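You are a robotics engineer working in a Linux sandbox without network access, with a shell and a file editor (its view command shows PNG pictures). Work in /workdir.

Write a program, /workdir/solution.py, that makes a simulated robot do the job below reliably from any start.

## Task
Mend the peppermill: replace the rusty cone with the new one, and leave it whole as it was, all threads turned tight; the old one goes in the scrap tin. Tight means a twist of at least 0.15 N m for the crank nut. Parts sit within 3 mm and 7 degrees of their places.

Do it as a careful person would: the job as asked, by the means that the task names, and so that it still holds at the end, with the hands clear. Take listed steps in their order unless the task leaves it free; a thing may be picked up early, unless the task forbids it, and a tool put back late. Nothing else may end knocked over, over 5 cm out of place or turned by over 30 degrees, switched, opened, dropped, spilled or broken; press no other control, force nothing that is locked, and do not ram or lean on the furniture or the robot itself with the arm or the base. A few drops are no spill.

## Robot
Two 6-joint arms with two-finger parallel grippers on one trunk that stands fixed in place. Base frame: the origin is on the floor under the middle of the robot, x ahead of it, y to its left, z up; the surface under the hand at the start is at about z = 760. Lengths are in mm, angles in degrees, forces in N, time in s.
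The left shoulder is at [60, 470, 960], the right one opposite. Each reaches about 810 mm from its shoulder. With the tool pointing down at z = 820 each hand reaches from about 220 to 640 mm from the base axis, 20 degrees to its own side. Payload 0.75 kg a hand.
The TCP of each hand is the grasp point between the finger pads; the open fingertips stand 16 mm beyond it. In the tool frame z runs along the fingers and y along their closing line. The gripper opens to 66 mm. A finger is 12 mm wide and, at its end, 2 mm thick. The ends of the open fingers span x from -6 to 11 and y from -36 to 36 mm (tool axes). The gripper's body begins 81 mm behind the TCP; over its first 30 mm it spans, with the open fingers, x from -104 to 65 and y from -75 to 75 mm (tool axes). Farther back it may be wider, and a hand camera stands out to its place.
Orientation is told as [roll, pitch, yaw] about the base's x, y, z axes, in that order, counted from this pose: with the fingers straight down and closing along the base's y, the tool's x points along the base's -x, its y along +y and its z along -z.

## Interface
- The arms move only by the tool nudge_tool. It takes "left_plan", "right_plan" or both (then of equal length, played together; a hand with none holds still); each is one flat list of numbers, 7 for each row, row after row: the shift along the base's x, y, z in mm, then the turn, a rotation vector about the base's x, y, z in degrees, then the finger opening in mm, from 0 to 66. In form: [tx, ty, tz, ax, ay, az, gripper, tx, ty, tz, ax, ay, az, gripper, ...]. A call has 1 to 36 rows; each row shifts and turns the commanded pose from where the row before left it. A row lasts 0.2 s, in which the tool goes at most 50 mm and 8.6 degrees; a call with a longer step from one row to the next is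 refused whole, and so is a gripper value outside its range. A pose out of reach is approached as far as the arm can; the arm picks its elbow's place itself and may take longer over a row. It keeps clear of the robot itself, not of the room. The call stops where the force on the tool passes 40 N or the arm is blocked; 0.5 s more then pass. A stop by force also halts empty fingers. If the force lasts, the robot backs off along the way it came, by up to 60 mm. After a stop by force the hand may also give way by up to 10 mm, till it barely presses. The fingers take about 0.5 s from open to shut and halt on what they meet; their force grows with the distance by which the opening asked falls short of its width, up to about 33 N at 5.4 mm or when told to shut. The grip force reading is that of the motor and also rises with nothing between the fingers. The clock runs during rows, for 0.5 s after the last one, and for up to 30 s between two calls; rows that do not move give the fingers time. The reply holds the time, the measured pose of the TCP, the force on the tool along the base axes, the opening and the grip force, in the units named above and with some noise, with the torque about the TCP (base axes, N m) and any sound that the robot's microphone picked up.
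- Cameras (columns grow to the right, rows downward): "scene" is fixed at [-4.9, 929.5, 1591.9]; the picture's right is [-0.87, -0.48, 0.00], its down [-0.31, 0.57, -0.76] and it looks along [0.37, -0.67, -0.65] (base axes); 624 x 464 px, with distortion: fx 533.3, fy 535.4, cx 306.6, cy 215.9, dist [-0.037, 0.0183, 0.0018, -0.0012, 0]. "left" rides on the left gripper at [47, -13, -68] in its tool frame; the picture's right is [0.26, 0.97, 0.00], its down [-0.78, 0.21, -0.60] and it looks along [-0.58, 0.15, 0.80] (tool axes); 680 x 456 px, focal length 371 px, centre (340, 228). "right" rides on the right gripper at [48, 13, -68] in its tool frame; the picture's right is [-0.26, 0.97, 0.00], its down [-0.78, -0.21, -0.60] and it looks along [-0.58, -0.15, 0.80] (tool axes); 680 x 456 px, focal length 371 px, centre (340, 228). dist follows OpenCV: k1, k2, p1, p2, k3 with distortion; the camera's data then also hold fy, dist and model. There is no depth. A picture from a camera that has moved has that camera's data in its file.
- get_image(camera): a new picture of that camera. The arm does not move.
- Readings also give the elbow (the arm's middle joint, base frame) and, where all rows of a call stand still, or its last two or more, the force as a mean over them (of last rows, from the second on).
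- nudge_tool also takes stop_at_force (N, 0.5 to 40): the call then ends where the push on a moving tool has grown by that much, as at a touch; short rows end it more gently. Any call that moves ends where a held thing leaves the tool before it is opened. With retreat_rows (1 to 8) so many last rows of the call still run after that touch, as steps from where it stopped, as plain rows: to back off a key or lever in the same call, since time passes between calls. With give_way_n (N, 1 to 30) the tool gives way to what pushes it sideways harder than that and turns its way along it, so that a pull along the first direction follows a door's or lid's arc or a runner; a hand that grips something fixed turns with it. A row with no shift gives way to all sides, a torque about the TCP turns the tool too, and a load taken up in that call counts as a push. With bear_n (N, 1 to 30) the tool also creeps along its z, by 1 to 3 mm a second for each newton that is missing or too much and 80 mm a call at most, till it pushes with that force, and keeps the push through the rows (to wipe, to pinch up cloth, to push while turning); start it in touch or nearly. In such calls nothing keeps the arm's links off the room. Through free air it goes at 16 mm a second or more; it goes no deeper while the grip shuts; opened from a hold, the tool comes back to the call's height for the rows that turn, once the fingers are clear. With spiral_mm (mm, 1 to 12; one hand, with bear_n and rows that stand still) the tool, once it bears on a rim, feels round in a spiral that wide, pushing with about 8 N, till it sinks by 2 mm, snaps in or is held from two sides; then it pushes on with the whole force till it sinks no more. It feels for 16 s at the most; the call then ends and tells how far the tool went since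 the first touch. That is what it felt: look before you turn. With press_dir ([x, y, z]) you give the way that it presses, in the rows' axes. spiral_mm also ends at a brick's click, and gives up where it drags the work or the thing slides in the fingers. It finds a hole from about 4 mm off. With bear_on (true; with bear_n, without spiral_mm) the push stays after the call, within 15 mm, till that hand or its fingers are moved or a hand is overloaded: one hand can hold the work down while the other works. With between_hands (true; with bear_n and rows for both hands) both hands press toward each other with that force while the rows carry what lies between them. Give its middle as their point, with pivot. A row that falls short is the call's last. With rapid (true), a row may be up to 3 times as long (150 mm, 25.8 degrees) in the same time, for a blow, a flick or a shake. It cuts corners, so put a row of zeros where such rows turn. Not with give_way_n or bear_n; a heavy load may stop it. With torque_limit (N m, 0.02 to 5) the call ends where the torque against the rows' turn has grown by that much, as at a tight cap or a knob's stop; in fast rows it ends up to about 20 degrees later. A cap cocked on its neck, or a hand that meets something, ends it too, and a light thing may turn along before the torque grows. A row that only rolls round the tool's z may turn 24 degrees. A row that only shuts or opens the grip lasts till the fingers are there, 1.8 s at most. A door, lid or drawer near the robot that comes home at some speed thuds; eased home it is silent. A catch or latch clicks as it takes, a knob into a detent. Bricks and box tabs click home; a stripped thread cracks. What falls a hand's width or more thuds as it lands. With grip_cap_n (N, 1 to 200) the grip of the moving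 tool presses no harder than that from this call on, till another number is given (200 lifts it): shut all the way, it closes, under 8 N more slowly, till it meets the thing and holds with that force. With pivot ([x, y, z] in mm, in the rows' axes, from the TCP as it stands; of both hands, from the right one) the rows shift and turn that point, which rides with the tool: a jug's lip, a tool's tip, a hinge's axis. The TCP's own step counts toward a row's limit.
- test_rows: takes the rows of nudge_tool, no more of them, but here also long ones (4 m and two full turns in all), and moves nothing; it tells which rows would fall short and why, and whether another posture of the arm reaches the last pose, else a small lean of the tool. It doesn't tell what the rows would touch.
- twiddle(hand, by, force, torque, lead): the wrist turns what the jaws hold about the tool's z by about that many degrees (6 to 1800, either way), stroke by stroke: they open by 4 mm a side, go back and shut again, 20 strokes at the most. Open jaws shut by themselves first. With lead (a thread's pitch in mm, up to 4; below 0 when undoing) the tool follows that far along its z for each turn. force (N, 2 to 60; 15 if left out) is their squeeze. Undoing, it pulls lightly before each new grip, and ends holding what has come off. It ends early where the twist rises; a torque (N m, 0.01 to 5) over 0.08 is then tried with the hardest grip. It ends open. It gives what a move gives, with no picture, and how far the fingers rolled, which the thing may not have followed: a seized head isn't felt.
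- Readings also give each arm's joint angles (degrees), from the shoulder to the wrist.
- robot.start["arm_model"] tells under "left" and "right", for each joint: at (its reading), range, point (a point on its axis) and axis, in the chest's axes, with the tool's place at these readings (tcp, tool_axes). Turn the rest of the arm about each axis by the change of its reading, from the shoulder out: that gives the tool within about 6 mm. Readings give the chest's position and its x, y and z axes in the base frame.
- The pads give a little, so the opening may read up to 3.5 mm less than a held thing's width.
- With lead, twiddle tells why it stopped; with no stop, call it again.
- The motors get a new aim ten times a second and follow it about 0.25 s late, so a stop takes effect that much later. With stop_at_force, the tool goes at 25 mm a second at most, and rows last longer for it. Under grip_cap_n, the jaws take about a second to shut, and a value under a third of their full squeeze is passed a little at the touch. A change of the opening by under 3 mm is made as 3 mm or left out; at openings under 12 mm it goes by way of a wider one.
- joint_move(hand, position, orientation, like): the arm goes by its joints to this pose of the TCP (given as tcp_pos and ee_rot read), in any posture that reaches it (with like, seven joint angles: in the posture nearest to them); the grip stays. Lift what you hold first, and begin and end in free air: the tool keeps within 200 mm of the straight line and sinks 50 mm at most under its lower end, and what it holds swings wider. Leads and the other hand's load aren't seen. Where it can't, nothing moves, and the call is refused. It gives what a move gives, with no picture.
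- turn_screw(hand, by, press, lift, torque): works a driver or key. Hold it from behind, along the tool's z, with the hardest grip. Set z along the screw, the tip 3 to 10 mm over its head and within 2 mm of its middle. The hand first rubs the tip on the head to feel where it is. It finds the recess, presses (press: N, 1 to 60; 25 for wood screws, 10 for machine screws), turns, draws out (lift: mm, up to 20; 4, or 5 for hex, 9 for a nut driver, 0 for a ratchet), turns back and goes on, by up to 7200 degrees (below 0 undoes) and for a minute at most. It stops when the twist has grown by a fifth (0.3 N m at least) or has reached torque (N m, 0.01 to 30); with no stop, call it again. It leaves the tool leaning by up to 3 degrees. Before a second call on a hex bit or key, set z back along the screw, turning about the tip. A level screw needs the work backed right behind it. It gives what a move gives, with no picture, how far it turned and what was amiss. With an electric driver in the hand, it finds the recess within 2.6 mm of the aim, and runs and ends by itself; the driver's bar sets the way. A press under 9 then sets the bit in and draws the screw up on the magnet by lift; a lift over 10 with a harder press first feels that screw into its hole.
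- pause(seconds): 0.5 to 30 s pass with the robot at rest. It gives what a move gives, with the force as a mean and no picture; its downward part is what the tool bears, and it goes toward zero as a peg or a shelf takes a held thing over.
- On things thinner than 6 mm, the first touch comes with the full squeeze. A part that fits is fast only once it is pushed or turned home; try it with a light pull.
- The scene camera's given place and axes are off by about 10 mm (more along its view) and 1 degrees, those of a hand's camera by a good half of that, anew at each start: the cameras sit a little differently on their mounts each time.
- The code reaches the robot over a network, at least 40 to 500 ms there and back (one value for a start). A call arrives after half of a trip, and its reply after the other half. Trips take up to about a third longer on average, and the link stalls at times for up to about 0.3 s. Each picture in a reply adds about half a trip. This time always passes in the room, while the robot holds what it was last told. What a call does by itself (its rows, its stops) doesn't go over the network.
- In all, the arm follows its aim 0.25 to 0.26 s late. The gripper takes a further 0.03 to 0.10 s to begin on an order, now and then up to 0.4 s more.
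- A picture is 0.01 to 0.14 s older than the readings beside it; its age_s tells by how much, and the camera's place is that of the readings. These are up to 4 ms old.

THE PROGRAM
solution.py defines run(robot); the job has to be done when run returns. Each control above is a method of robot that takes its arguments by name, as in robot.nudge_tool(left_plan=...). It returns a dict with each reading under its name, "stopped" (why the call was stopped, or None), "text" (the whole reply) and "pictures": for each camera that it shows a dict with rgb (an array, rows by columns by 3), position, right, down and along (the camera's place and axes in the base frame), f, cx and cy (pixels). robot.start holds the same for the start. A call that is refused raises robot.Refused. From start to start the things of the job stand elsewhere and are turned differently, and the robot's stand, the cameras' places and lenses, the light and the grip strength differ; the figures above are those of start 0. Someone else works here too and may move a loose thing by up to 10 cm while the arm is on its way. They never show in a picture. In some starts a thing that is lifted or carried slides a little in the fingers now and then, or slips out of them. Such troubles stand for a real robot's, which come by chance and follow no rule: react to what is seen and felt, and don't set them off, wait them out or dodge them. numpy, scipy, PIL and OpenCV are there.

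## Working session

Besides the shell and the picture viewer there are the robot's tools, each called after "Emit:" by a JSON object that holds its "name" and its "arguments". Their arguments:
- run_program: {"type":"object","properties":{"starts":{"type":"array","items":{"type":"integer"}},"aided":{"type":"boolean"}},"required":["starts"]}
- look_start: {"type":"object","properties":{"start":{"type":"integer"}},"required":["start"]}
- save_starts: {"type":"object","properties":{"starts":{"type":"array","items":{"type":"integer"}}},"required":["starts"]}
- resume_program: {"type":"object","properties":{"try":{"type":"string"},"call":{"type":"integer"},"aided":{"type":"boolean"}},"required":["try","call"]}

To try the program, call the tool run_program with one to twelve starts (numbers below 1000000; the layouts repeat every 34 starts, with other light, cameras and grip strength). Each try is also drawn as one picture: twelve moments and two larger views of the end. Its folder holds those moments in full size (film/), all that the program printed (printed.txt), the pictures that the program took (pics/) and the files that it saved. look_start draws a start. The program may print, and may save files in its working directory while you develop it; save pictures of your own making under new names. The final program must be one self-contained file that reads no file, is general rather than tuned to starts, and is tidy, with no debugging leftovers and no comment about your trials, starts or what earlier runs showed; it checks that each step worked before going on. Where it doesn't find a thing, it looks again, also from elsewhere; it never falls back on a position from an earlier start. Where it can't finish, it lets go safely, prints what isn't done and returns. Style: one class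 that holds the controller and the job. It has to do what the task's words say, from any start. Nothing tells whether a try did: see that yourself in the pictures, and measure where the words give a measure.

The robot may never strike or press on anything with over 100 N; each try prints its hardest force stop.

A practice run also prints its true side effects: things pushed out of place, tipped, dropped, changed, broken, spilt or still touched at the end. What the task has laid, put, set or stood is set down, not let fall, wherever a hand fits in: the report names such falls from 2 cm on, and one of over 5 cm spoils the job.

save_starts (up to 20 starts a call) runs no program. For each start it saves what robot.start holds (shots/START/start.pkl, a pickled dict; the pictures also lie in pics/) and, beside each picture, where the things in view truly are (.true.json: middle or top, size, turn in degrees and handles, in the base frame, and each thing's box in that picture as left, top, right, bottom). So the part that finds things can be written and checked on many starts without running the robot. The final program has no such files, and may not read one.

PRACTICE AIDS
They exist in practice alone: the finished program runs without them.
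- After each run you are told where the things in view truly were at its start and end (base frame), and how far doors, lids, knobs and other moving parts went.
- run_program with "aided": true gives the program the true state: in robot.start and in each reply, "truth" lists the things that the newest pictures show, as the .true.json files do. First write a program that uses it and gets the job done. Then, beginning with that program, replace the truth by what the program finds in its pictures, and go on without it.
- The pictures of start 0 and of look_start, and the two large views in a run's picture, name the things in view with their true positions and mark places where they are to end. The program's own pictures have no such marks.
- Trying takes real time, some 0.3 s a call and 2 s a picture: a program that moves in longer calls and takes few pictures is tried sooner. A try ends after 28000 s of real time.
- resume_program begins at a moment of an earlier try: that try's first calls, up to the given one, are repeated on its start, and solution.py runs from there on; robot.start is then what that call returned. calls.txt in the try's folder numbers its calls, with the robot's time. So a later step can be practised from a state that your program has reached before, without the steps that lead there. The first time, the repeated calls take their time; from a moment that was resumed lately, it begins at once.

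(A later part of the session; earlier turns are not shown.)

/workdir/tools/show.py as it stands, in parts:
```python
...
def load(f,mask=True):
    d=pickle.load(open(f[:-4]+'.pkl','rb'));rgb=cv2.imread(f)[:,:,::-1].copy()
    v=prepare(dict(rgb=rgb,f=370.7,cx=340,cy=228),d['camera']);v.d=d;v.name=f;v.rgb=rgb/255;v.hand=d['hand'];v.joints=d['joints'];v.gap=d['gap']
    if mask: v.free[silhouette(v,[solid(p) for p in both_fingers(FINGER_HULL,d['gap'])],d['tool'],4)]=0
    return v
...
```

Emit:
{"name": "run_program", "arguments": {"starts": [178,179,180,181,182,183,184,185,186,187]}}

```text
start 178: the program ran to its end; ended at 1632 s after 795 calls; force stops 0; side effects: none; picture: runs/061_start178/film.png
truly, at the start (base frame, mm): peppermill middle [451.0, 99.0, 851.0], turned -114.0 degrees; new cone middle [501.0, 260.0, 789.0], turned 127.0 degrees; brass hopper middle [456.0, 97.0, 868.0], turned -114.0 degrees; hopper lid middle [456.0, 97.0, 906.0], turned -114.0 degrees; mill crank middle [443.0, 66.0, 938.0], turned -114.0 degrees; crank nut middle [456.0, 97.0, 940.0], turned -114.0 degrees; scrap top [517.0, -203.0, 764.0], turned -90.0 degrees; spares board middle [466.0, 271.0, 771.0], turned -78.0 degrees; scrap tin middle [517.0, -203.0, 772.0], turned -90.0 degrees
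truly, at the end (base frame, mm): peppermill middle [451.0, 105.0, 851.0], turned -117.0 degrees; brass hopper middle [457.0, 102.0, 868.0], turned -82.0 degrees; hopper lid middle [457.0, 102.0, 906.0], turned -120.0 degrees; mill crank middle [439.0, 73.0, 938.0], turned -121.0 degrees; crank nut middle [456.0, 102.0, 940.0], turned -47.0 degrees; rusty cone middle [522.0, -205.0, 783.0], turned -156.0 degrees; spares board middle [466.0, 271.0, 771.0], turned -78.0 degrees; scrap tin middle [517.0, -203.0, 772.0], turned -90.0 degrees
Setback: stopped in row 5 (left hand): the held thing left the tool; the commanded pose is now the measured one.
Setback: the crank is not where it was.
The peppermill is mended; its nut bore a twist of 0.33 N m.

start 179: the program ran to its end; ended at 1510 s after 719 calls; force stops 0; side effects: none; picture: runs/061_start179/film.png
truly, at the start (base frame, mm): peppermill middle [426.0, 129.0, 851.0], turned -113.0 degrees; new cone middle [405.0, 375.0, 785.0], turned 58.0 degrees; brass hopper middle [432.0, 126.0, 868.0], turned -113.0 degrees; hopper lid middle [432.0, 126.0, 906.0], turned -113.0 degrees; mill crank middle [419.0, 95.0, 938.0], turned -113.0 degrees; crank nut middle [432.0, 126.0, 940.0], turned -113.0 degrees; scrap top [470.0, -204.0, 764.0], turned -81.0 degrees; spares board middle [458.0, 333.0, 771.0], turned -61.0 degrees; scrap tin middle [470.0, -204.0, 772.0], turned -81.0 degrees
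truly, at the end (base frame, mm): peppermill middle [427.0, 133.0, 851.0], turned -115.0 degrees; brass hopper middle [433.0, 130.0, 868.0], turned -115.0 degrees; hopper lid middle [433.0, 130.0, 906.0], turned 154.0 degrees; mill crank middle [417.0, 101.0, 938.0], turned -119.0 degrees; crank nut middle [432.0, 130.0, 940.0], turned -106.0 degrees; rusty cone middle [474.0, -204.0, 783.0], turned -95.0 degrees; scrap top [470.0, -204.0, 764.0], turned -81.0 degrees; spares board middle [458.0, 333.0, 771.0], turned -61.0 degrees; scrap tin middle [470.0, -204.0, 772.0], turned -81.0 degrees
truly, parts that move: nutcracker lever turns from 0 (shut) to 100 (open) degrees: 100 at the start, 100 to 100 on the way, 100 at the end
Setback: the new cone is not where it was.
The peppermill is mended; its nut bore a twist of 0.35 N m.

start 180: the program ran to its end; ended at 1405 s after 660 calls; force stops 0; side effects: none; picture: runs/061_start180/film.png
truly, at the start (base frame, mm): peppermill middle [430.0, 145.0, 851.0], turned -100.0 degrees; new cone middle [395.0, 318.0, 789.0], turned -71.0 degrees; brass hopper middle [436.0, 144.0, 868.0], turned -100.0 degrees; hopper lid middle [436.0, 144.0, 906.0], turned -100.0 degrees; mill crank middle [430.0, 111.0, 938.0], turned -100.0 degrees; crank nut middle [436.0, 144.0, 940.0], turned -100.0 degrees; scrap top [419.0, -100.0, 764.0], turned -114.0 degrees; scrap tin middle [419.0, -100.0, 772.0], turned -114.0 degrees; spares board middle [373.0, 363.0, 771.0], turned -84.0 degrees; peppermill leaflet middle [654.0, 110.0, 893.0], turned -94.0 degrees
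truly, at the end (base frame, mm): peppermill middle [430.0, 147.0, 851.0], turned -100.0 degrees; brass hopper middle [436.0, 146.0, 868.0], turned -9.0 degrees; hopper lid middle [437.0, 146.0, 906.0], turned -112.0 degrees; mill crank middle [428.0, 114.0, 938.0], turned -105.0 degrees; crank nut middle [436.0, 146.0, 940.0], turned -52.0 degrees; rusty cone middle [422.0, -101.0, 783.0], turned -156.0 degrees; scrap top [419.0, -100.0, 764.0], turned -114.0 degrees; spares board middle [373.0, 363.0, 771.0], turned -84.0 degrees; scrap tin middle [419.0, -100.0, 772.0], turned -114.0 degrees
truly, parts that move: nutcracker lever turns from 0 (shut) to 100 (open) degrees: 100 at the start, 100 to 100 on the way, 100 at the end
Setback: the lid is not where it was.
The peppermill is mended; its nut bore a twist of 0.36 N m.

start 181: the program ran to its end; ended at 1162 s after 694 calls; force stops 0; side effects: none; picture: runs/061_start181/film.png
truly, at the start (base frame, mm): peppermill middle [424.0, 123.0, 851.0], turned -70.0 degrees; new cone middle [466.0, 423.0, 784.0], turned -118.0 degrees; brass hopper middle [430.0, 126.0, 868.0], turned -70.0 degrees; hopper lid middle [430.0, 126.0, 906.0], turned -70.0 degrees; mill crank middle [442.0, 94.0, 938.0], turned -70.0 degrees; crank nut middle [430.0, 126.0, 940.0], turned -70.0 degrees; scrap top [484.0, -143.0, 764.0], turned -109.0 degrees; scrap tin middle [484.0, -143.0, 772.0], turned -109.0 degrees; spares board middle [490.0, 364.0, 771.0], turned -67.0 degrees
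truly, at the end (base frame, mm): peppermill middle [422.0, 129.0, 851.0], turned -68.0 degrees; brass hopper middle [427.0, 132.0, 868.0], turned -24.0 degrees; hopper lid middle [427.0, 132.0, 906.0], turned -68.0 degrees; mill crank middle [438.0, 99.0, 938.0], turned -72.0 degrees; crank nut middle [428.0, 131.0, 940.0], turned -13.0 degrees; rusty cone middle [485.0, -142.0, 783.0], turned -103.0 degrees; spares board middle [490.0, 364.0, 771.0], turned -66.0 degrees; scrap tin middle [484.0, -143.0, 772.0], turned -109.0 degrees
The peppermill is mended; its nut bore a twist of 0.32 N m.

start 182: the program ran to its end; ended at 1417 s after 727 calls; force stops 0; side effects: none; picture: runs/061_start182/film.png
truly, at the start (base frame, mm): peppermill middle [377.0, 153.0, 851.0], turned -105.0 degrees; new cone middle [513.0, 365.0, 785.0], turned 120.0 degrees; brass hopper middle [383.0, 151.0, 868.0], turned -105.0 degrees; hopper lid middle [383.0, 151.0, 906.0], turned -105.0 degrees; mill crank middle [375.0, 119.0, 938.0], turned -105.0 degrees; crank nut middle [383.0, 151.0, 940.0], turned -105.0 degrees; scrap top [427.0, -114.0, 764.0], turned -74.0 degrees; scrap tin middle [427.0, -114.0, 772.0], turned -74.0 degrees; spares board middle [461.0, 414.0, 771.0], turned -103.0 degrees; peppermill leaflet middle [721.0, 179.0, 893.0], turned -91.0 degrees
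truly, at the end (base frame, mm): peppermill middle [377.0, 164.0, 851.0], turned -114.0 degrees; brass hopper middle [383.0, 161.0, 868.0], turned -160.0 degrees; hopper lid middle [383.0, 161.0, 906.0], turned -114.0 degrees; mill crank middle [367.0, 132.0, 938.0], turned -118.0 degrees; crank nut middle [383.0, 161.0, 940.0], turned -144.0 degrees; rusty cone middle [430.0, -111.0, 783.0], turned -127.0 degrees; scrap top [427.0, -114.0, 764.0], turned -74.0 degrees; spares board middle [460.0, 414.0, 771.0], turned -103.0 degrees; scrap tin middle [427.0, -114.0, 772.0], turned -74.0 degrees
truly, parts that move: nutcracker lever turns from 0 (shut) to 100 (open) degrees: 100 at the start, 100 to 100 on the way, 100 at the end; coffee mill crank turns from 0 (shut) to 360 (open) degrees: 0 at the start, 0 to 0 on the way, 0 at the end
The peppermill is mended; its nut bore a twist of 0.33 N m.

start 183: the program ran to its end; ended at 1353 s after 675 calls; force stops 0; side effects: none; picture: runs/061_start183/film.png
truly, at the start (base frame, mm): peppermill middle [398.0, 151.0, 851.0], turned -104.0 degrees; new cone middle [418.0, 362.0, 789.0], turned 66.0 degrees; brass hopper middle [404.0, 150.0, 868.0], turned -104.0 degrees; hopper lid middle [404.0, 150.0, 906.0], turned -104.0 degrees; mill crank middle [396.0, 118.0, 938.0], turned -104.0 degrees; crank nut middle [404.0, 150.0, 940.0], turned -104.0 degrees; scrap top [485.0, -133.0, 764.0], turned -66.0 degrees; scrap tin middle [485.0, -133.0, 772.0], turned -66.0 degrees
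truly, at the end (base frame, mm): peppermill middle [393.0, 154.0, 851.0], turned -106.0 degrees; brass hopper middle [399.0, 153.0, 868.0], turned -107.0 degrees; hopper lid middle [399.0, 152.0, 906.0], turned -107.0 degrees; mill crank middle [387.0, 121.0, 938.0], turned -111.0 degrees; crank nut middle [399.0, 153.0, 940.0], turned -46.0 degrees; rusty cone middle [489.0, -131.0, 783.0], turned -26.0 degrees; scrap top [485.0, -133.0, 764.0], turned -66.0 degrees; spares board middle [437.0, 419.0, 771.0], turned -73.0 degrees; scrap tin middle [485.0, -133.0, 772.0], turned -66.0 degrees
The peppermill is mended; its nut bore a twist of 0.32 N m.

start 184: the program ran to its end; ended at 1262 s after 681 calls; force stops 0; side effects: none; picture: runs/061_start184/film.png
truly, at the start (base frame, mm): peppermill middle [425.0, 154.0, 851.0], turned -79.0 degrees; new cone middle [378.0, 397.0, 789.0], turned 1.0 degrees; brass hopper middle [431.0, 156.0, 868.0], turned -79.0 degrees; hopper lid middle [431.0, 156.0, 906.0], turned -79.0 degrees; mill crank middle [438.0, 123.0, 938.0], turned -79.0 degrees; crank nut middle [431.0, 156.0, 940.0], turned -79.0 degrees; scrap top [422.0, -172.0, 764.0], turned -61.0 degrees; spares board middle [374.0, 354.0, 771.0], turned -110.0 degrees; scrap tin middle [422.0, -172.0, 772.0], turned -61.0 degrees; peppermill leaflet middle [664.0, 131.0, 893.0], turned -87.0 degrees
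truly, at the end (base frame, mm): peppermill middle [422.0, 160.0, 851.0], turned -79.0 degrees; brass hopper middle [428.0, 162.0, 868.0], turned -78.0 degrees; hopper lid middle [428.0, 162.0, 906.0], turned -81.0 degrees; mill crank middle [432.0, 128.0, 938.0], turned -84.0 degrees; crank nut middle [428.0, 161.0, 940.0], turned -13.0 degrees; rusty cone middle [426.0, -170.0, 783.0], turned -129.0 degrees; scrap top [422.0, -172.0, 764.0], turned -61.0 degrees; spares board middle [374.0, 354.0, 771.0], turned -110.0 degrees; scrap tin middle [422.0, -172.0, 772.0], turned -61.0 degrees
The peppermill is mended; its nut bore a twist of 0.33 N m.

start 185: the program ran to its end; ended at 1173 s after 699 calls; force stops 0; side effects: none; picture: runs/061_start185/film.png
truly, at the start (base frame, mm): peppermill middle [387.0, 68.0, 851.0], turned -117.0 degrees; new cone middle [355.0, 406.0, 789.0], turned 167.0 degrees; brass hopper middle [392.0, 65.0, 868.0], turned -117.0 degrees; hopper lid middle [392.0, 65.0, 906.0], turned -117.0 degrees; mill crank middle [377.0, 35.0, 938.0], turned -117.0 degrees; crank nut middle [392.0, 65.0, 940.0], turned -117.0 degrees; scrap top [402.0, -136.0, 764.0], turned -93.0 degrees; scrap tin middle [402.0, -136.0, 772.0], turned -93.0 degrees; spares board middle [396.0, 402.0, 771.0], turned -124.0 degrees
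truly, at the end (base frame, mm): peppermill middle [393.0, 69.0, 851.0], turned -120.0 degrees; brass hopper middle [399.0, 66.0, 868.0], turned -128.0 degrees; hopper lid middle [398.0, 66.0, 906.0], turned -124.0 degrees; mill crank middle [379.0, 38.0, 938.0], turned -124.0 degrees; crank nut middle [398.0, 66.0, 940.0], turned -113.0 degrees; rusty cone middle [403.0, -135.0, 783.0], turned -156.0 degrees; scrap top [402.0, -136.0, 764.0], turned -93.0 degrees; spares board middle [396.0, 401.0, 771.0], turned -124.0 degrees; scrap tin middle [402.0, -136.0, 772.0], turned -93.0 degrees
The peppermill is mended; its nut bore a twist of 0.34 N m.

start 186: the program ran to its end; ended at 1405 s after 724 calls; force stops 0; side effects: none; picture: runs/061_start186/film.png
truly, at the start (base frame, mm): peppermill middle [372.0, 113.0, 851.0], turned -121.0 degrees; new cone middle [427.0, 252.0, 784.0], turned 67.0 degrees; brass hopper middle [377.0, 110.0, 868.0], turned -121.0 degrees; hopper lid middle [377.0, 110.0, 906.0], turned -121.0 degrees; mill crank middle [360.0, 81.0, 938.0], turned -121.0 degrees; crank nut middle [377.0, 110.0, 940.0], turned -121.0 degrees; scrap top [469.0, -181.0, 764.0], turned -78.0 degrees; spares board middle [421.0, 320.0, 771.0], turned -71.0 degrees; scrap tin middle [469.0, -181.0, 772.0], turned -78.0 degrees
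truly, at the end (base frame, mm): peppermill middle [376.0, 118.0, 851.0], turned -124.0 degrees; brass hopper middle [381.0, 114.0, 868.0], turned -129.0 degrees; hopper lid middle [382.0, 114.0, 906.0], turned -125.0 degrees; mill crank middle [361.0, 88.0, 938.0], turned -128.0 degrees; crank nut middle [381.0, 114.0, 940.0], turned -67.0 degrees; rusty cone middle [470.0, -181.0, 783.0], turned -154.0 degrees; scrap top [469.0, -181.0, 764.0], turned -78.0 degrees; spares board middle [421.0, 321.0, 771.0], turned -70.0 degrees; scrap tin middle [469.0, -181.0, 772.0], turned -78.0 degrees
truly, parts that move: nutcracker lever turns from 0 (shut) to 100 (open) degrees: 100 at the start, 100 to 100 on the way, 100 at the end
Setback: the old cone is not where it was.
The peppermill is mended; its nut bore a twist of 0.34 N m.

start 187: the program ran to its end; ended at 1115 s after 630 calls; force stops 0; side effects: none; picture: runs/061_start187/film.png
truly, at the start (base frame, mm): peppermill middle [378.0, 87.0, 851.0], turned -104.0 degrees; new cone middle [357.0, 366.0, 789.0], turned -165.0 degrees; brass hopper middle [384.0, 85.0, 868.0], turned -104.0 degrees; hopper lid middle [384.0, 85.0, 906.0], turned -104.0 degrees; mill crank middle [376.0, 53.0, 938.0], turned -104.0 degrees; crank nut middle [384.0, 85.0, 940.0], turned -104.0 degrees; scrap top [424.0, -175.0, 764.0], turned -79.0 degrees; scrap tin middle [424.0, -175.0, 772.0], turned -79.0 degrees; spares board middle [399.0, 379.0, 771.0], turned -79.0 degrees; peppermill leaflet middle [657.0, 128.0, 893.0], turned -94.0 degrees
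truly, at the end (base frame, mm): peppermill middle [378.0, 90.0, 851.0], turned -104.0 degrees; brass hopper middle [385.0, 88.0, 868.0], turned -119.0 degrees; hopper lid middle [385.0, 88.0, 906.0], turned -59.0 degrees; mill crank middle [374.0, 57.0, 938.0], turned -108.0 degrees; crank nut middle [384.0, 88.0, 940.0], turned -50.0 degrees; rusty cone middle [428.0, -175.0, 783.0], turned -147.0 degrees; scrap top [424.0, -175.0, 764.0], turned -79.0 degrees; spares board middle [399.0, 379.0, 771.0], turned -79.0 degrees; scrap tin middle [424.0, -175.0, 772.0], turned -79.0 degrees
truly, parts that move: nutcracker lever turns from 0 (shut) to 100 (open) degrees: 100 at the start, 100 to 100 on the way, 100 at the end
The peppermill is mended; its nut bore a twist of 0.34 N m.
```

```bash
cd /workdir; cat tools/verify.py; ls runs/061_start178 runs/061_start178/film; ls runs/061_start178/pics | wc -l;  ls runs/061_start178/pics | head -5
```

```text
import sys, glob, json, cv2, numpy as np
mills = {122:(463,102),123:(380,102),124:(371,96),125:(447,115),126:(408,138),127:(354,35),128:(427,119),129:(429,141),130:(339,55),131:(435,79),132:(436,71),133:(402,112)}
cones, ends = [], []
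for s, (x, y) in mills.items():
    fs = sorted(glob.glob(f'runs/045_start{s}/pics/*.png'), key=lambda f: int(f.split('/')[-1].split('_')[0]))
    def crop(f, z, half):
        j = json.load(open(f[:-4] + '.json')); p = np.array([x, y + 4, z]) - j['position']
        u, v, w = (p @ np.array(j[k]) for k in ('right', 'down', 'along'))
        c = (340 + 371 * u / w, 228 + 371 * v / w); im = cv2.getRectSubPix(cv2.imread(f), (2 * half, 2 * half), c)
        im = cv2.resize((255 * (im / 255) ** 0.75).astype(np.uint8), (210, 210), interpolation=cv2.INTER_CUBIC); cv2.putText(im, str(s), (3, 16), 0, .55, (255, 255, 255), 2)
        return im, np.hypot(*p[:2])
    last = max(i for i, f in enumerate(fs) if 'right' in f)
    for i in range(last + 1, len(fs)):
        if crop(fs[i], 880, 90)[1] < 75: break
    while crop(fs[i + 1], 880, 90)[1] < 75: i += 1
    cones.append(crop(fs[i + 1], 875, 95)[0]); ends.append(crop(fs[-1], 925, 200)[0])
cv2.imwrite('v/verify.png', np.vstack([np.hstack(g[k:k + 6]) for g in (cones, ends) for k in (0, 6)]))
runs/061_start178:
calls.txt
film
film.png
pics
printed.txt
solution.py

runs/061_start178/film:
00_0s.png
01_57s.png
02_108s.png
03_184s.png
04_254s.png
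05_407s.png
06_565s.png
07_820s.png
08_965s.png
09_1195s.png
10_1396s.png
11_1632s.png
268
000_left.json
000_left.png
000_right.json
000_right.png
000_scene.json
```

```bash
cd /workdir && cat > tools/verify.py <<'E'
import sys, glob, json, cv2, numpy as np
run = sys.argv[1]
mills = {int(a): (float(b), float(c)) for a, b, c in (x.split(',') for x in sys.argv[2:])}
cones, ends = [], []
for s, (x, y) in mills.items():
    fs = sorted(glob.glob(f'runs/{run}_start{s}/pics/*.png'), key=lambda f: int(f.split('/')[-1].split('_')[0]))
    def crop(f, z, half):
        j = json.load(open(f[:-4] + '.json')); p = np.array([x, y + 4, z]) - j['position']
        u, v, w = (p @ np.array(j[k]) for k in ('right', 'down', 'along'))
        c = (340 + 371 * u / w, 228 + 371 * v / w); im = cv2.getRectSubPix(cv2.imread(f), (2 * half, 2 * half), c)
        im = cv2.resize((255 * (im / 255) ** 0.75).astype(np.uint8), (210, 210), interpolation=cv2.INTER_CUBIC); cv2.putText(im, str(s), (3, 16), 0, .55, (255, 255, 255), 2)
        return im, np.hypot(*p[:2])
    last = max(i for i, f in enumerate(fs) if 'right' in f)
    for i in range(last + 1, len(fs)):
        if crop(fs[i], 880, 90)[1] < 75: break
    while crop(fs[i + 1], 880, 90)[1] < 75: i += 1
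    cones.append(crop(fs[i + 1], 875, 95)[0]); ends.append(crop(fs[-1], 925, 200)[0])
n = (len(cones) + 1) // 2
for g in (cones, ends): g += [0 * g[0]] * (2 * n - len(g))
cv2.imwrite('v/verify.png', np.vstack([np.hstack(g[k:k + n]) for g in (cones, ends) for k in (0, n)]))
E
python3 tools/verify.py 061 178,456,97 179,432,126 180,436,144 181,430,126 182,383,151 183,404,150 184,431,156 185,392,65 186,377,110 187,384,85
```

```text
(no output)
```

View /workdir/v/verify.png

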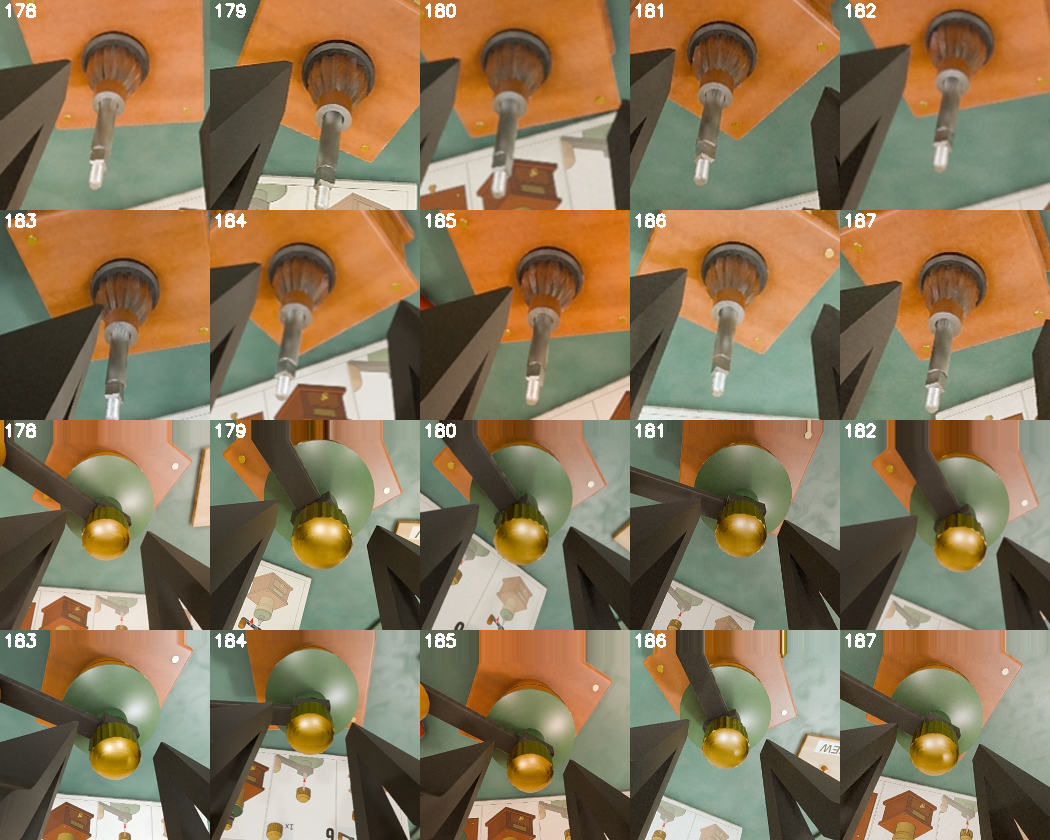

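View /workdir/runs/061_start178/film.png

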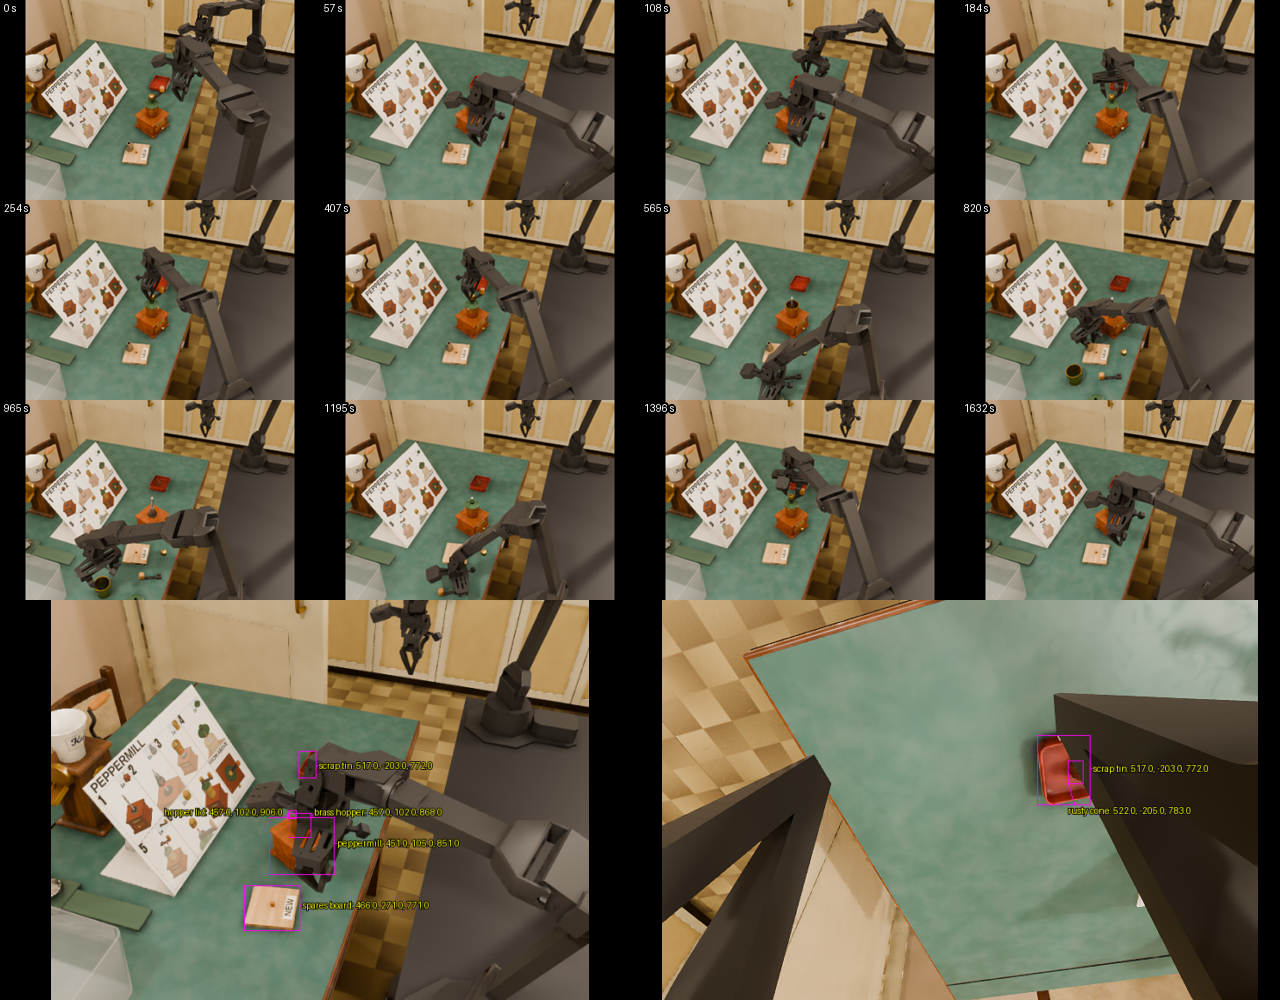

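Emit:
{"name": "run_program", "arguments": {"starts": [188,189,190,191,192,193,194,195,196,197,198,199]}}

```text
start 188: the program ran to its end; ended at 1377 s after 706 calls; force stops 0; side effects: none; picture: runs/062_start188/film.png
truly, at the start (base frame, mm): peppermill middle [464.0, 107.0, 851.0], turned -64.0 degrees; new cone middle [520.0, 345.0, 789.0], turned 4.0 degrees; brass hopper middle [469.0, 110.0, 868.0], turned -64.0 degrees; hopper lid middle [469.0, 110.0, 906.0], turned -64.0 degrees; mill crank middle [484.0, 80.0, 938.0], turned -64.0 degrees; crank nut middle [469.0, 110.0, 940.0], turned -64.0 degrees; scrap top [525.0, -166.0, 764.0], turned -62.0 degrees; spares board middle [522.0, 310.0, 771.0], turned -111.0 degrees; scrap tin middle [525.0, -166.0, 772.0], turned -62.0 degrees
truly, at the end (base frame, mm): peppermill middle [463.0, 120.0, 851.0], turned -65.0 degrees; brass hopper middle [469.0, 123.0, 868.0], turned -63.0 degrees; hopper lid middle [469.0, 123.0, 906.0], turned -61.0 degrees; mill crank middle [481.0, 92.0, 938.0], turned -68.0 degrees; crank nut middle [469.0, 123.0, 940.0], turned -52.0 degrees; spares board middle [522.0, 310.0, 771.0], turned -111.0 degrees; scrap tin middle [525.0, -166.0, 772.0], turned -62.0 degrees
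The peppermill is mended; its nut bore a twist of 0.33 N m.

start 189: the program ran to its end; ended at 1306 s after 693 calls; force stops 0; side effects: none; picture: runs/062_start189/film.png
truly, at the start (base frame, mm): peppermill middle [399.0, 107.0, 851.0], turned -86.0 degrees; new cone middle [447.0, 270.0, 784.0], turned -116.0 degrees; brass hopper middle [405.0, 107.0, 868.0], turned -86.0 degrees; hopper lid middle [405.0, 107.0, 906.0], turned -86.0 degrees; mill crank middle [407.0, 74.0, 938.0], turned -86.0 degrees; crank nut middle [405.0, 107.0, 940.0], turned -86.0 degrees; scrap top [415.0, -207.0, 764.0], turned -93.0 degrees; spares board middle [453.0, 333.0, 771.0], turned -94.0 degrees; scrap tin middle [415.0, -207.0, 772.0], turned -93.0 degrees; peppermill leaflet middle [707.0, 59.0, 893.0], turned -94.0 degrees
truly, at the end (base frame, mm): peppermill middle [400.0, 113.0, 851.0], turned -89.0 degrees; brass hopper middle [406.0, 113.0, 868.0], turned -89.0 degrees; hopper lid middle [406.0, 113.0, 906.0], turned -104.0 degrees; mill crank middle [404.0, 79.0, 938.0], turned -93.0 degrees; crank nut middle [406.0, 113.0, 940.0], turned -18.0 degrees; rusty cone middle [414.0, -204.0, 783.0], turned -78.0 degrees; scrap top [415.0, -207.0, 764.0], turned -93.0 degrees; scrap tin middle [415.0, -207.0, 772.0], turned -93.0 degrees; spares board middle [453.0, 334.0, 771.0], turned -94.0 degrees
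The peppermill is mended; its nut bore a twist of 0.32 N m.

start 190: the program ran to its end; ended at 1355 s after 778 calls; force stops 0; side effects: none; picture: runs/062_start190/film.png
truly, at the start (base frame, mm): peppermill middle [457.0, 103.0, 851.0], turned -96.0 degrees; new cone middle [505.0, 305.0, 789.0], turned 21.0 degrees; brass hopper middle [463.0, 102.0, 868.0], turned -96.0 degrees; hopper lid middle [463.0, 102.0, 906.0], turned -96.0 degrees; mill crank middle [459.0, 69.0, 938.0], turned -96.0 degrees; crank nut middle [463.0, 102.0, 940.0], turned -96.0 degrees; scrap top [483.0, -207.0, 764.0], turned -94.0 degrees; scrap tin middle [483.0, -207.0, 772.0], turned -94.0 degrees; tea towel middle [500.0, 909.0, 761.0], its own corners [[375.0, 1145.0, 761.0], [326.0, 725.0, 761.0], [617.0, 682.0, 767.0], [668.0, 1099.0, 761.0]], 100% lying open
truly, at the end (base frame, mm): peppermill middle [459.0, 113.0, 851.0], turned -106.0 degrees; brass hopper middle [464.0, 112.0, 868.0], turned -107.0 degrees; hopper lid middle [465.0, 111.0, 906.0], turned -100.0 degrees; mill crank middle [454.0, 79.0, 938.0], turned -108.0 degrees; crank nut middle [464.0, 111.0, 940.0], turned -69.0 degrees; rusty cone middle [486.0, -205.0, 783.0], turned -146.0 degrees; scrap top [483.0, -207.0, 764.0], turned -94.0 degrees; spares board middle [456.0, 304.0, 771.0], turned -92.0 degrees; scrap tin middle [483.0, -207.0, 772.0], turned -94.0 degrees
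truly, parts that move: nutcracker lever turns from 0 (shut) to 100 (open) degrees: 100 at the start, 100 to 100 on the way, 100 at the end
Setback: stopped in row 6 (left hand): the held thing left the tool; the commanded pose is now the measured one.
Setback: the lid is not where it was.
Setback: stopped in row 5 (left hand): the held thing left the tool; the commanded pose is now the measured one.
The peppermill is mended; its nut bore a twist of 0.31 N m.

start 191: the program ran to its end; ended at 1320 s after 667 calls; force stops 0; side effects: none; picture: runs/062_start191/film.png
truly, at the start (base frame, mm): peppermill middle [374.0, 103.0, 851.0], turned -100.0 degrees; new cone middle [426.0, 274.0, 789.0], turned -4.0 degrees; brass hopper middle [380.0, 102.0, 868.0], turned -100.0 degrees; hopper lid middle [380.0, 102.0, 906.0], turned -100.0 degrees; mill crank middle [374.0, 69.0, 938.0], turned -100.0 degrees; crank nut middle [380.0, 102.0, 940.0], turned -100.0 degrees; scrap top [417.0, -150.0, 764.0], turned -78.0 degrees; spares board middle [444.0, 322.0, 771.0], turned -72.0 degrees; scrap tin middle [417.0, -150.0, 772.0], turned -78.0 degrees; peppermill leaflet middle [711.0, 117.0, 893.0], turned -87.0 degrees
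truly, at the end (base frame, mm): peppermill middle [374.0, 108.0, 851.0], turned -101.0 degrees; brass hopper middle [381.0, 107.0, 868.0], turned -117.0 degrees; hopper lid middle [381.0, 107.0, 906.0], turned -101.0 degrees; mill crank middle [372.0, 74.0, 938.0], turned -105.0 degrees; crank nut middle [380.0, 107.0, 940.0], turned -48.0 degrees; rusty cone middle [419.0, -153.0, 783.0], turned -136.0 degrees; scrap top [417.0, -150.0, 764.0], turned -78.0 degrees; spares board middle [444.0, 322.0, 771.0], turned -72.0 degrees; scrap tin middle [417.0, -150.0, 772.0], turned -78.0 degrees
The peppermill is mended; its nut bore a twist of 0.31 N m.

start 192: the program ran to its end; ended at 1454 s after 780 calls; force stops 0; side effects: none; picture: runs/062_start192/film.png
truly, at the start (base frame, mm): peppermill middle [365.0, 98.0, 851.0], turned -110.0 degrees; new cone middle [356.0, 372.0, 784.0], turned -57.0 degrees; brass hopper middle [371.0, 96.0, 868.0], turned -110.0 degrees; hopper lid middle [371.0, 96.0, 906.0], turned -110.0 degrees; mill crank middle [359.0, 65.0, 938.0], turned -110.0 degrees; crank nut middle [371.0, 96.0, 940.0], turned -110.0 degrees; scrap top [430.0, -157.0, 764.0], turned -93.0 degrees; scrap tin middle [430.0, -157.0, 772.0], turned -93.0 degrees; tea towel middle [449.0, 959.0, 761.0], its own corners [[325.0, 1195.0, 761.0], [276.0, 775.0, 761.0], [567.0, 732.0, 767.0], [618.0, 1149.0, 761.0]], 100% lying open
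truly, at the end (base frame, mm): peppermill middle [364.0, 101.0, 851.0], turned -112.0 degrees; brass hopper middle [370.0, 98.0, 868.0], turned -112.0 degrees; hopper lid middle [370.0, 99.0, 906.0], turned -158.0 degrees; mill crank middle [355.0, 69.0, 938.0], turned -117.0 degrees; crank nut middle [370.0, 99.0, 940.0], turned -63.0 degrees; rusty cone middle [431.0, -157.0, 783.0], turned -166.0 degrees; scrap top [430.0, -157.0, 764.0], turned -93.0 degrees; spares board middle [417.0, 352.0, 771.0], turned -98.0 degrees; scrap tin middle [430.0, -157.0, 772.0], turned -93.0 degrees; peppermill leaflet middle [665.0, 195.0, 893.0], turned -90.0 degrees
Setback: stopped in row 5 (left hand): the held thing left the tool; the commanded pose is now the measured one.
The peppermill is mended; its nut bore a twist of 0.32 N m.

start 193: the program ran to its end; ended at 1339 s after 655 calls; force stops 0; side effects: none; picture: runs/062_start193/film.png
truly, at the start (base frame, mm): peppermill middle [441.0, 116.0, 851.0], turned -101.0 degrees; new cone middle [474.0, 272.0, 789.0], turned 54.0 degrees; brass hopper middle [447.0, 115.0, 868.0], turned -101.0 degrees; hopper lid middle [447.0, 115.0, 906.0], turned -101.0 degrees; mill crank middle [441.0, 82.0, 938.0], turned -101.0 degrees; crank nut middle [447.0, 115.0, 940.0], turned -101.0 degrees; scrap top [452.0, -211.0, 764.0], turned -59.0 degrees; spares board middle [448.0, 321.0, 771.0], turned -101.0 degrees; scrap tin middle [452.0, -211.0, 772.0], turned -59.0 degrees
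truly, at the end (base frame, mm): peppermill middle [439.0, 123.0, 851.0], turned -99.0 degrees; brass hopper middle [445.0, 123.0, 868.0], turned -100.0 degrees; hopper lid middle [444.0, 123.0, 906.0], turned -100.0 degrees; mill crank middle [437.0, 90.0, 938.0], turned -104.0 degrees; crank nut middle [445.0, 122.0, 940.0], turned -42.0 degrees; rusty cone middle [454.0, -211.0, 783.0], turned -149.0 degrees; scrap top [452.0, -211.0, 764.0], turned -59.0 degrees; spares board middle [448.0, 321.0, 771.0], turned -101.0 degrees; scrap tin middle [452.0, -211.0, 772.0], turned -59.0 degrees
The peppermill is mended; its nut bore a twist of 0.32 N m.

start 194: the program ran to its end; ended at 1417 s after 736 calls; force stops 0; side effects: none; picture: runs/062_start194/film.png
truly, at the start (base frame, mm): peppermill middle [402.0, 136.0, 851.0], turned -75.0 degrees; new cone middle [430.0, 375.0, 784.0], turned 124.0 degrees; brass hopper middle [408.0, 138.0, 868.0], turned -75.0 degrees; hopper lid middle [408.0, 138.0, 906.0], turned -75.0 degrees; mill crank middle [416.0, 105.0, 938.0], turned -75.0 degrees; crank nut middle [408.0, 138.0, 940.0], turned -75.0 degrees; scrap top [426.0, -102.0, 764.0], turned -119.0 degrees; scrap tin middle [426.0, -102.0, 772.0], turned -119.0 degrees; spares board middle [418.0, 443.0, 771.0], turned -101.0 degrees; peppermill leaflet middle [706.0, 158.0, 893.0], turned -91.0 degrees
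truly, at the end (base frame, mm): peppermill middle [400.0, 139.0, 851.0], turned -78.0 degrees; brass hopper middle [405.0, 140.0, 868.0], turned -80.0 degrees; hopper lid middle [405.0, 140.0, 906.0], turned -81.0 degrees; mill crank middle [410.0, 107.0, 938.0], turned -83.0 degrees; crank nut middle [406.0, 140.0, 940.0], turned -27.0 degrees; rusty cone middle [426.0, -102.0, 783.0], turned -110.0 degrees; scrap top [426.0, -102.0, 764.0], turned -119.0 degrees; spares board middle [419.0, 443.0, 771.0], turned -101.0 degrees; scrap tin middle [426.0, -102.0, 772.0], turned -119.0 degrees
Setback: stopped in row 8 (left hand): the held thing left the tool; the commanded pose is now the measured one.
The peppermill is mended; its nut bore a twist of 0.31 N m.

start 195: the program ran to its end; ended at 1199 s after 700 calls; force stops 0; side effects: none; picture: runs/062_start195/film.png
truly, at the start (base frame, mm): peppermill middle [349.0, 38.0, 851.0], turned -123.0 degrees; new cone middle [346.0, 362.0, 789.0], turned -97.0 degrees; brass hopper middle [354.0, 35.0, 868.0], turned -123.0 degrees; hopper lid middle [354.0, 35.0, 906.0], turned -123.0 degrees; mill crank middle [336.0, 6.0, 938.0], turned -123.0 degrees; crank nut middle [354.0, 35.0, 940.0], turned -123.0 degrees; scrap top [427.0, -166.0, 764.0], turned -104.0 degrees; scrap tin middle [427.0, -166.0, 772.0], turned -104.0 degrees; spares board middle [379.0, 373.0, 771.0], turned -97.0 degrees
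truly, at the end (base frame, mm): peppermill middle [351.0, 45.0, 851.0], turned -123.0 degrees; brass hopper middle [357.0, 42.0, 868.0], turned -137.0 degrees; hopper lid middle [357.0, 42.0, 906.0], turned -77.0 degrees; mill crank middle [336.0, 16.0, 938.0], turned -127.0 degrees; crank nut middle [356.0, 42.0, 940.0], turned -61.0 degrees; rusty cone middle [430.0, -162.0, 783.0], turned -161.0 degrees; scrap top [427.0, -166.0, 764.0], turned -104.0 degrees; spares board middle [379.0, 374.0, 771.0], turned -97.0 degrees; scrap tin middle [427.0, -166.0, 772.0], turned -104.0 degrees
The peppermill is mended; its nut bore a twist of 0.32 N m.

start 196: the program ran to its end; ended at 1171 s after 692 calls; force stops 0; side effects: none; picture: runs/062_start196/film.png
truly, at the start (base frame, mm): peppermill middle [421.0, 119.0, 851.0], turned -82.0 degrees; new cone middle [364.0, 385.0, 789.0], turned 139.0 degrees; brass hopper middle [427.0, 119.0, 868.0], turned -82.0 degrees; hopper lid middle [427.0, 119.0, 906.0], turned -82.0 degrees; mill crank middle [432.0, 86.0, 938.0], turned -82.0 degrees; crank nut middle [427.0, 119.0, 940.0], turned -82.0 degrees; scrap top [421.0, -131.0, 764.0], turned -67.0 degrees; scrap tin middle [421.0, -131.0, 772.0], turned -67.0 degrees; spares board middle [387.0, 411.0, 771.0], turned -66.0 degrees; peppermill leaflet middle [660.0, 141.0, 893.0], turned -90.0 degrees
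truly, at the end (base frame, mm): peppermill middle [418.0, 121.0, 851.0], turned -80.0 degrees; brass hopper middle [424.0, 122.0, 868.0], turned -80.0 degrees; hopper lid middle [425.0, 122.0, 906.0], turned -81.0 degrees; mill crank middle [429.0, 89.0, 938.0], turned -83.0 degrees; crank nut middle [424.0, 122.0, 940.0], turned -72.0 degrees; rusty cone middle [424.0, -128.0, 783.0], turned -118.0 degrees; scrap top [421.0, -131.0, 764.0], turned -67.0 degrees; spares board middle [387.0, 411.0, 771.0], turned -66.0 degrees; scrap tin middle [421.0, -131.0, 772.0], turned -67.0 degrees
Setback: the fingers met something on their way to the nut.
The peppermill is mended; its nut bore a twist of 0.33 N m.

start 197: the program ran to its end; ended at 1412 s after 695 calls; force stops 0; side effects: none; picture: runs/062_start197/film.png
truly, at the start (base frame, mm): peppermill middle [424.0, 137.0, 851.0], turned -58.0 degrees; new cone middle [446.0, 341.0, 784.0], turned 82.0 degrees; brass hopper middle [429.0, 141.0, 868.0], turned -58.0 degrees; hopper lid middle [429.0, 141.0, 906.0], turned -58.0 degrees; mill crank middle [447.0, 112.0, 938.0], turned -58.0 degrees; crank nut middle [429.0, 141.0, 940.0], turned -58.0 degrees; scrap top [534.0, -190.0, 764.0], turned -74.0 degrees; scrap tin middle [534.0, -190.0, 772.0], turned -74.0 degrees
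truly, at the end (base frame, mm): peppermill middle [423.0, 142.0, 851.0], turned -59.0 degrees; brass hopper middle [429.0, 144.0, 868.0], turned -59.0 degrees; hopper lid middle [429.0, 145.0, 906.0], turned -13.0 degrees; mill crank middle [444.0, 115.0, 938.0], turned -63.0 degrees; crank nut middle [429.0, 145.0, 940.0], turned 13.0 degrees; rusty cone middle [539.0, -189.0, 783.0], turned -111.0 degrees; scrap top [534.0, -190.0, 764.0], turned -74.0 degrees; spares board middle [517.0, 356.0, 771.0], turned -106.0 degrees; scrap tin middle [534.0, -190.0, 772.0], turned -74.0 degrees
truly, parts that move: nutcracker lever turns from 0 (shut) to 100 (open) degrees: 100 at the start, 100 to 100 on the way, 100 at the end
The peppermill is mended; its nut bore a twist of 0.35 N m.

start 198: the program ran to its end; ended at 1195 s after 696 calls; force stops 0; side effects: none; picture: runs/062_start198/film.png
truly, at the start (base frame, mm): peppermill middle [333.0, 54.0, 851.0], turned -79.0 degrees; new cone middle [372.0, 345.0, 789.0], turned 80.0 degrees; brass hopper middle [339.0, 55.0, 868.0], turned -79.0 degrees; hopper lid middle [339.0, 55.0, 906.0], turned -79.0 degrees; mill crank middle [345.0, 22.0, 938.0], turned -79.0 degrees; crank nut middle [339.0, 55.0, 940.0], turned -79.0 degrees; scrap top [363.0, -154.0, 764.0], turned -97.0 degrees; scrap tin middle [363.0, -154.0, 772.0], turned -97.0 degrees; spares board middle [389.0, 318.0, 771.0], turned -66.0 degrees; peppermill leaflet middle [628.0, 202.0, 893.0], turned -79.0 degrees
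truly, at the end (base frame, mm): peppermill middle [331.0, 66.0, 851.0], turned -84.0 degrees; brass hopper middle [337.0, 66.0, 868.0], turned -84.0 degrees; hopper lid middle [337.0, 66.0, 906.0], turned -79.0 degrees; mill crank middle [339.0, 33.0, 938.0], turned -86.0 degrees; crank nut middle [337.0, 66.0, 940.0], turned 83.0 degrees; rusty cone middle [365.0, -153.0, 783.0], turned -112.0 degrees; scrap top [363.0, -154.0, 764.0], turned -97.0 degrees; spares board middle [389.0, 318.0, 771.0], turned -66.0 degrees; scrap tin middle [363.0, -154.0, 772.0], turned -97.0 degrees; peppermill leaflet middle [628.0, 202.0, 893.0], turned -79.0 degrees
Setback: the old cone has slipped out of the fingers.
The peppermill is mended; its nut bore a twist of 0.35 N m.

start 199: the program ran to its end; ended at 1173 s after 667 calls; force stops 0; side effects: none; picture: runs/062_start199/film.png
truly, at the start (base frame, mm): peppermill middle [429.0, 79.0, 851.0], turned -89.0 degrees; new cone middle [371.0, 341.0, 789.0], turned 5.0 degrees; brass hopper middle [435.0, 79.0, 868.0], turned -89.0 degrees; hopper lid middle [435.0, 79.0, 906.0], turned -89.0 degrees; mill crank middle [436.0, 46.0, 938.0], turned -89.0 degrees; crank nut middle [435.0, 79.0, 940.0], turned -89.0 degrees; scrap top [390.0, -160.0, 764.0], turned -81.0 degrees; scrap tin middle [390.0, -160.0, 772.0], turned -81.0 degrees
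truly, at the end (base frame, mm): peppermill middle [427.0, 87.0, 851.0], turned -86.0 degrees; brass hopper middle [433.0, 87.0, 868.0], turned -102.0 degrees; hopper lid middle [433.0, 88.0, 906.0], turned -89.0 degrees; mill crank middle [433.0, 54.0, 938.0], turned -90.0 degrees; crank nut middle [433.0, 88.0, 940.0], turned -1.0 degrees; rusty cone middle [393.0, -155.0, 783.0], turned -128.0 degrees; scrap top [390.0, -160.0, 764.0], turned -81.0 degrees; spares board middle [417.0, 379.0, 771.0], turned -93.0 degrees; scrap tin middle [390.0, -160.0, 772.0], turned -81.0 degrees
The peppermill is mended; its nut bore a twist of 0.32 N m.
```

```bash
cd /workdir && cmp solution.py final_061.py && echo same && python3 tools/lint.py; python3 tools/verify.py 062 188,469,110 189,405,107 190,463,102 191,380,102 192,371,96 193,447,115 194,408,138 195,354,35 196,427,119 197,429,141 198,339,55 199,435,79; ls v/verify.png; cat tools/verify.py
```

```text
same
blank runs [] lines 1821
v/verify.png
import sys, glob, json, cv2, numpy as np
run = sys.argv[1]
mills = {int(a): (float(b), float(c)) for a, b, c in (x.split(',') for x in sys.argv[2:])}
cones, ends = [], []
for s, (x, y) in mills.items():
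    fs = sorted(glob.glob(f'runs/{run}_start{s}/pics/*.png'), key=lambda f: int(f.split('/')[-1].split('_')[0]))
    def crop(f, z, half):
        j = json.load(open(f[:-4] + '.json')); p = np.array([x, y + 4, z]) - j['position']
        u, v, w = (p @ np.array(j[k]) for k in ('right', 'down', 'along'))
        c = (340 + 371 * u / w, 228 + 371 * v / w); im = cv2.getRectSubPix(cv2.imread(f), (2 * half, 2 * half), c)
        im = cv2.resize((255 * (im / 255) ** 0.75).astype(np.uint8), (210, 210), interpolation=cv2.INTER_CUBIC); cv2.putText(im, str(s), (3, 16), 0, .55, (255, 255, 255), 2)
        return im, np.hypot(*p[:2])
    last = max(i for i, f in enumerate(fs) if 'right' in f)
    for i in range(last + 1, len(fs)):
        if crop(fs[i], 880, 90)[1] < 75: break
    while crop(fs[i + 1], 880, 90)[1] < 75: i += 1
    cones.append(crop(fs[i + 1], 875, 95)[0]); ends.append(crop(fs[-1], 925, 200)[0])
n = (len(cones) + 1) // 2
for g in (cones, ends): g += [0 * g[0]] * (2 * n - len(g))
cv2.imwrite('v/verify.png', np.vstack([np.hstack(g[k:k + n]) for g in (cones, ends) for k in (0, n)]))
```

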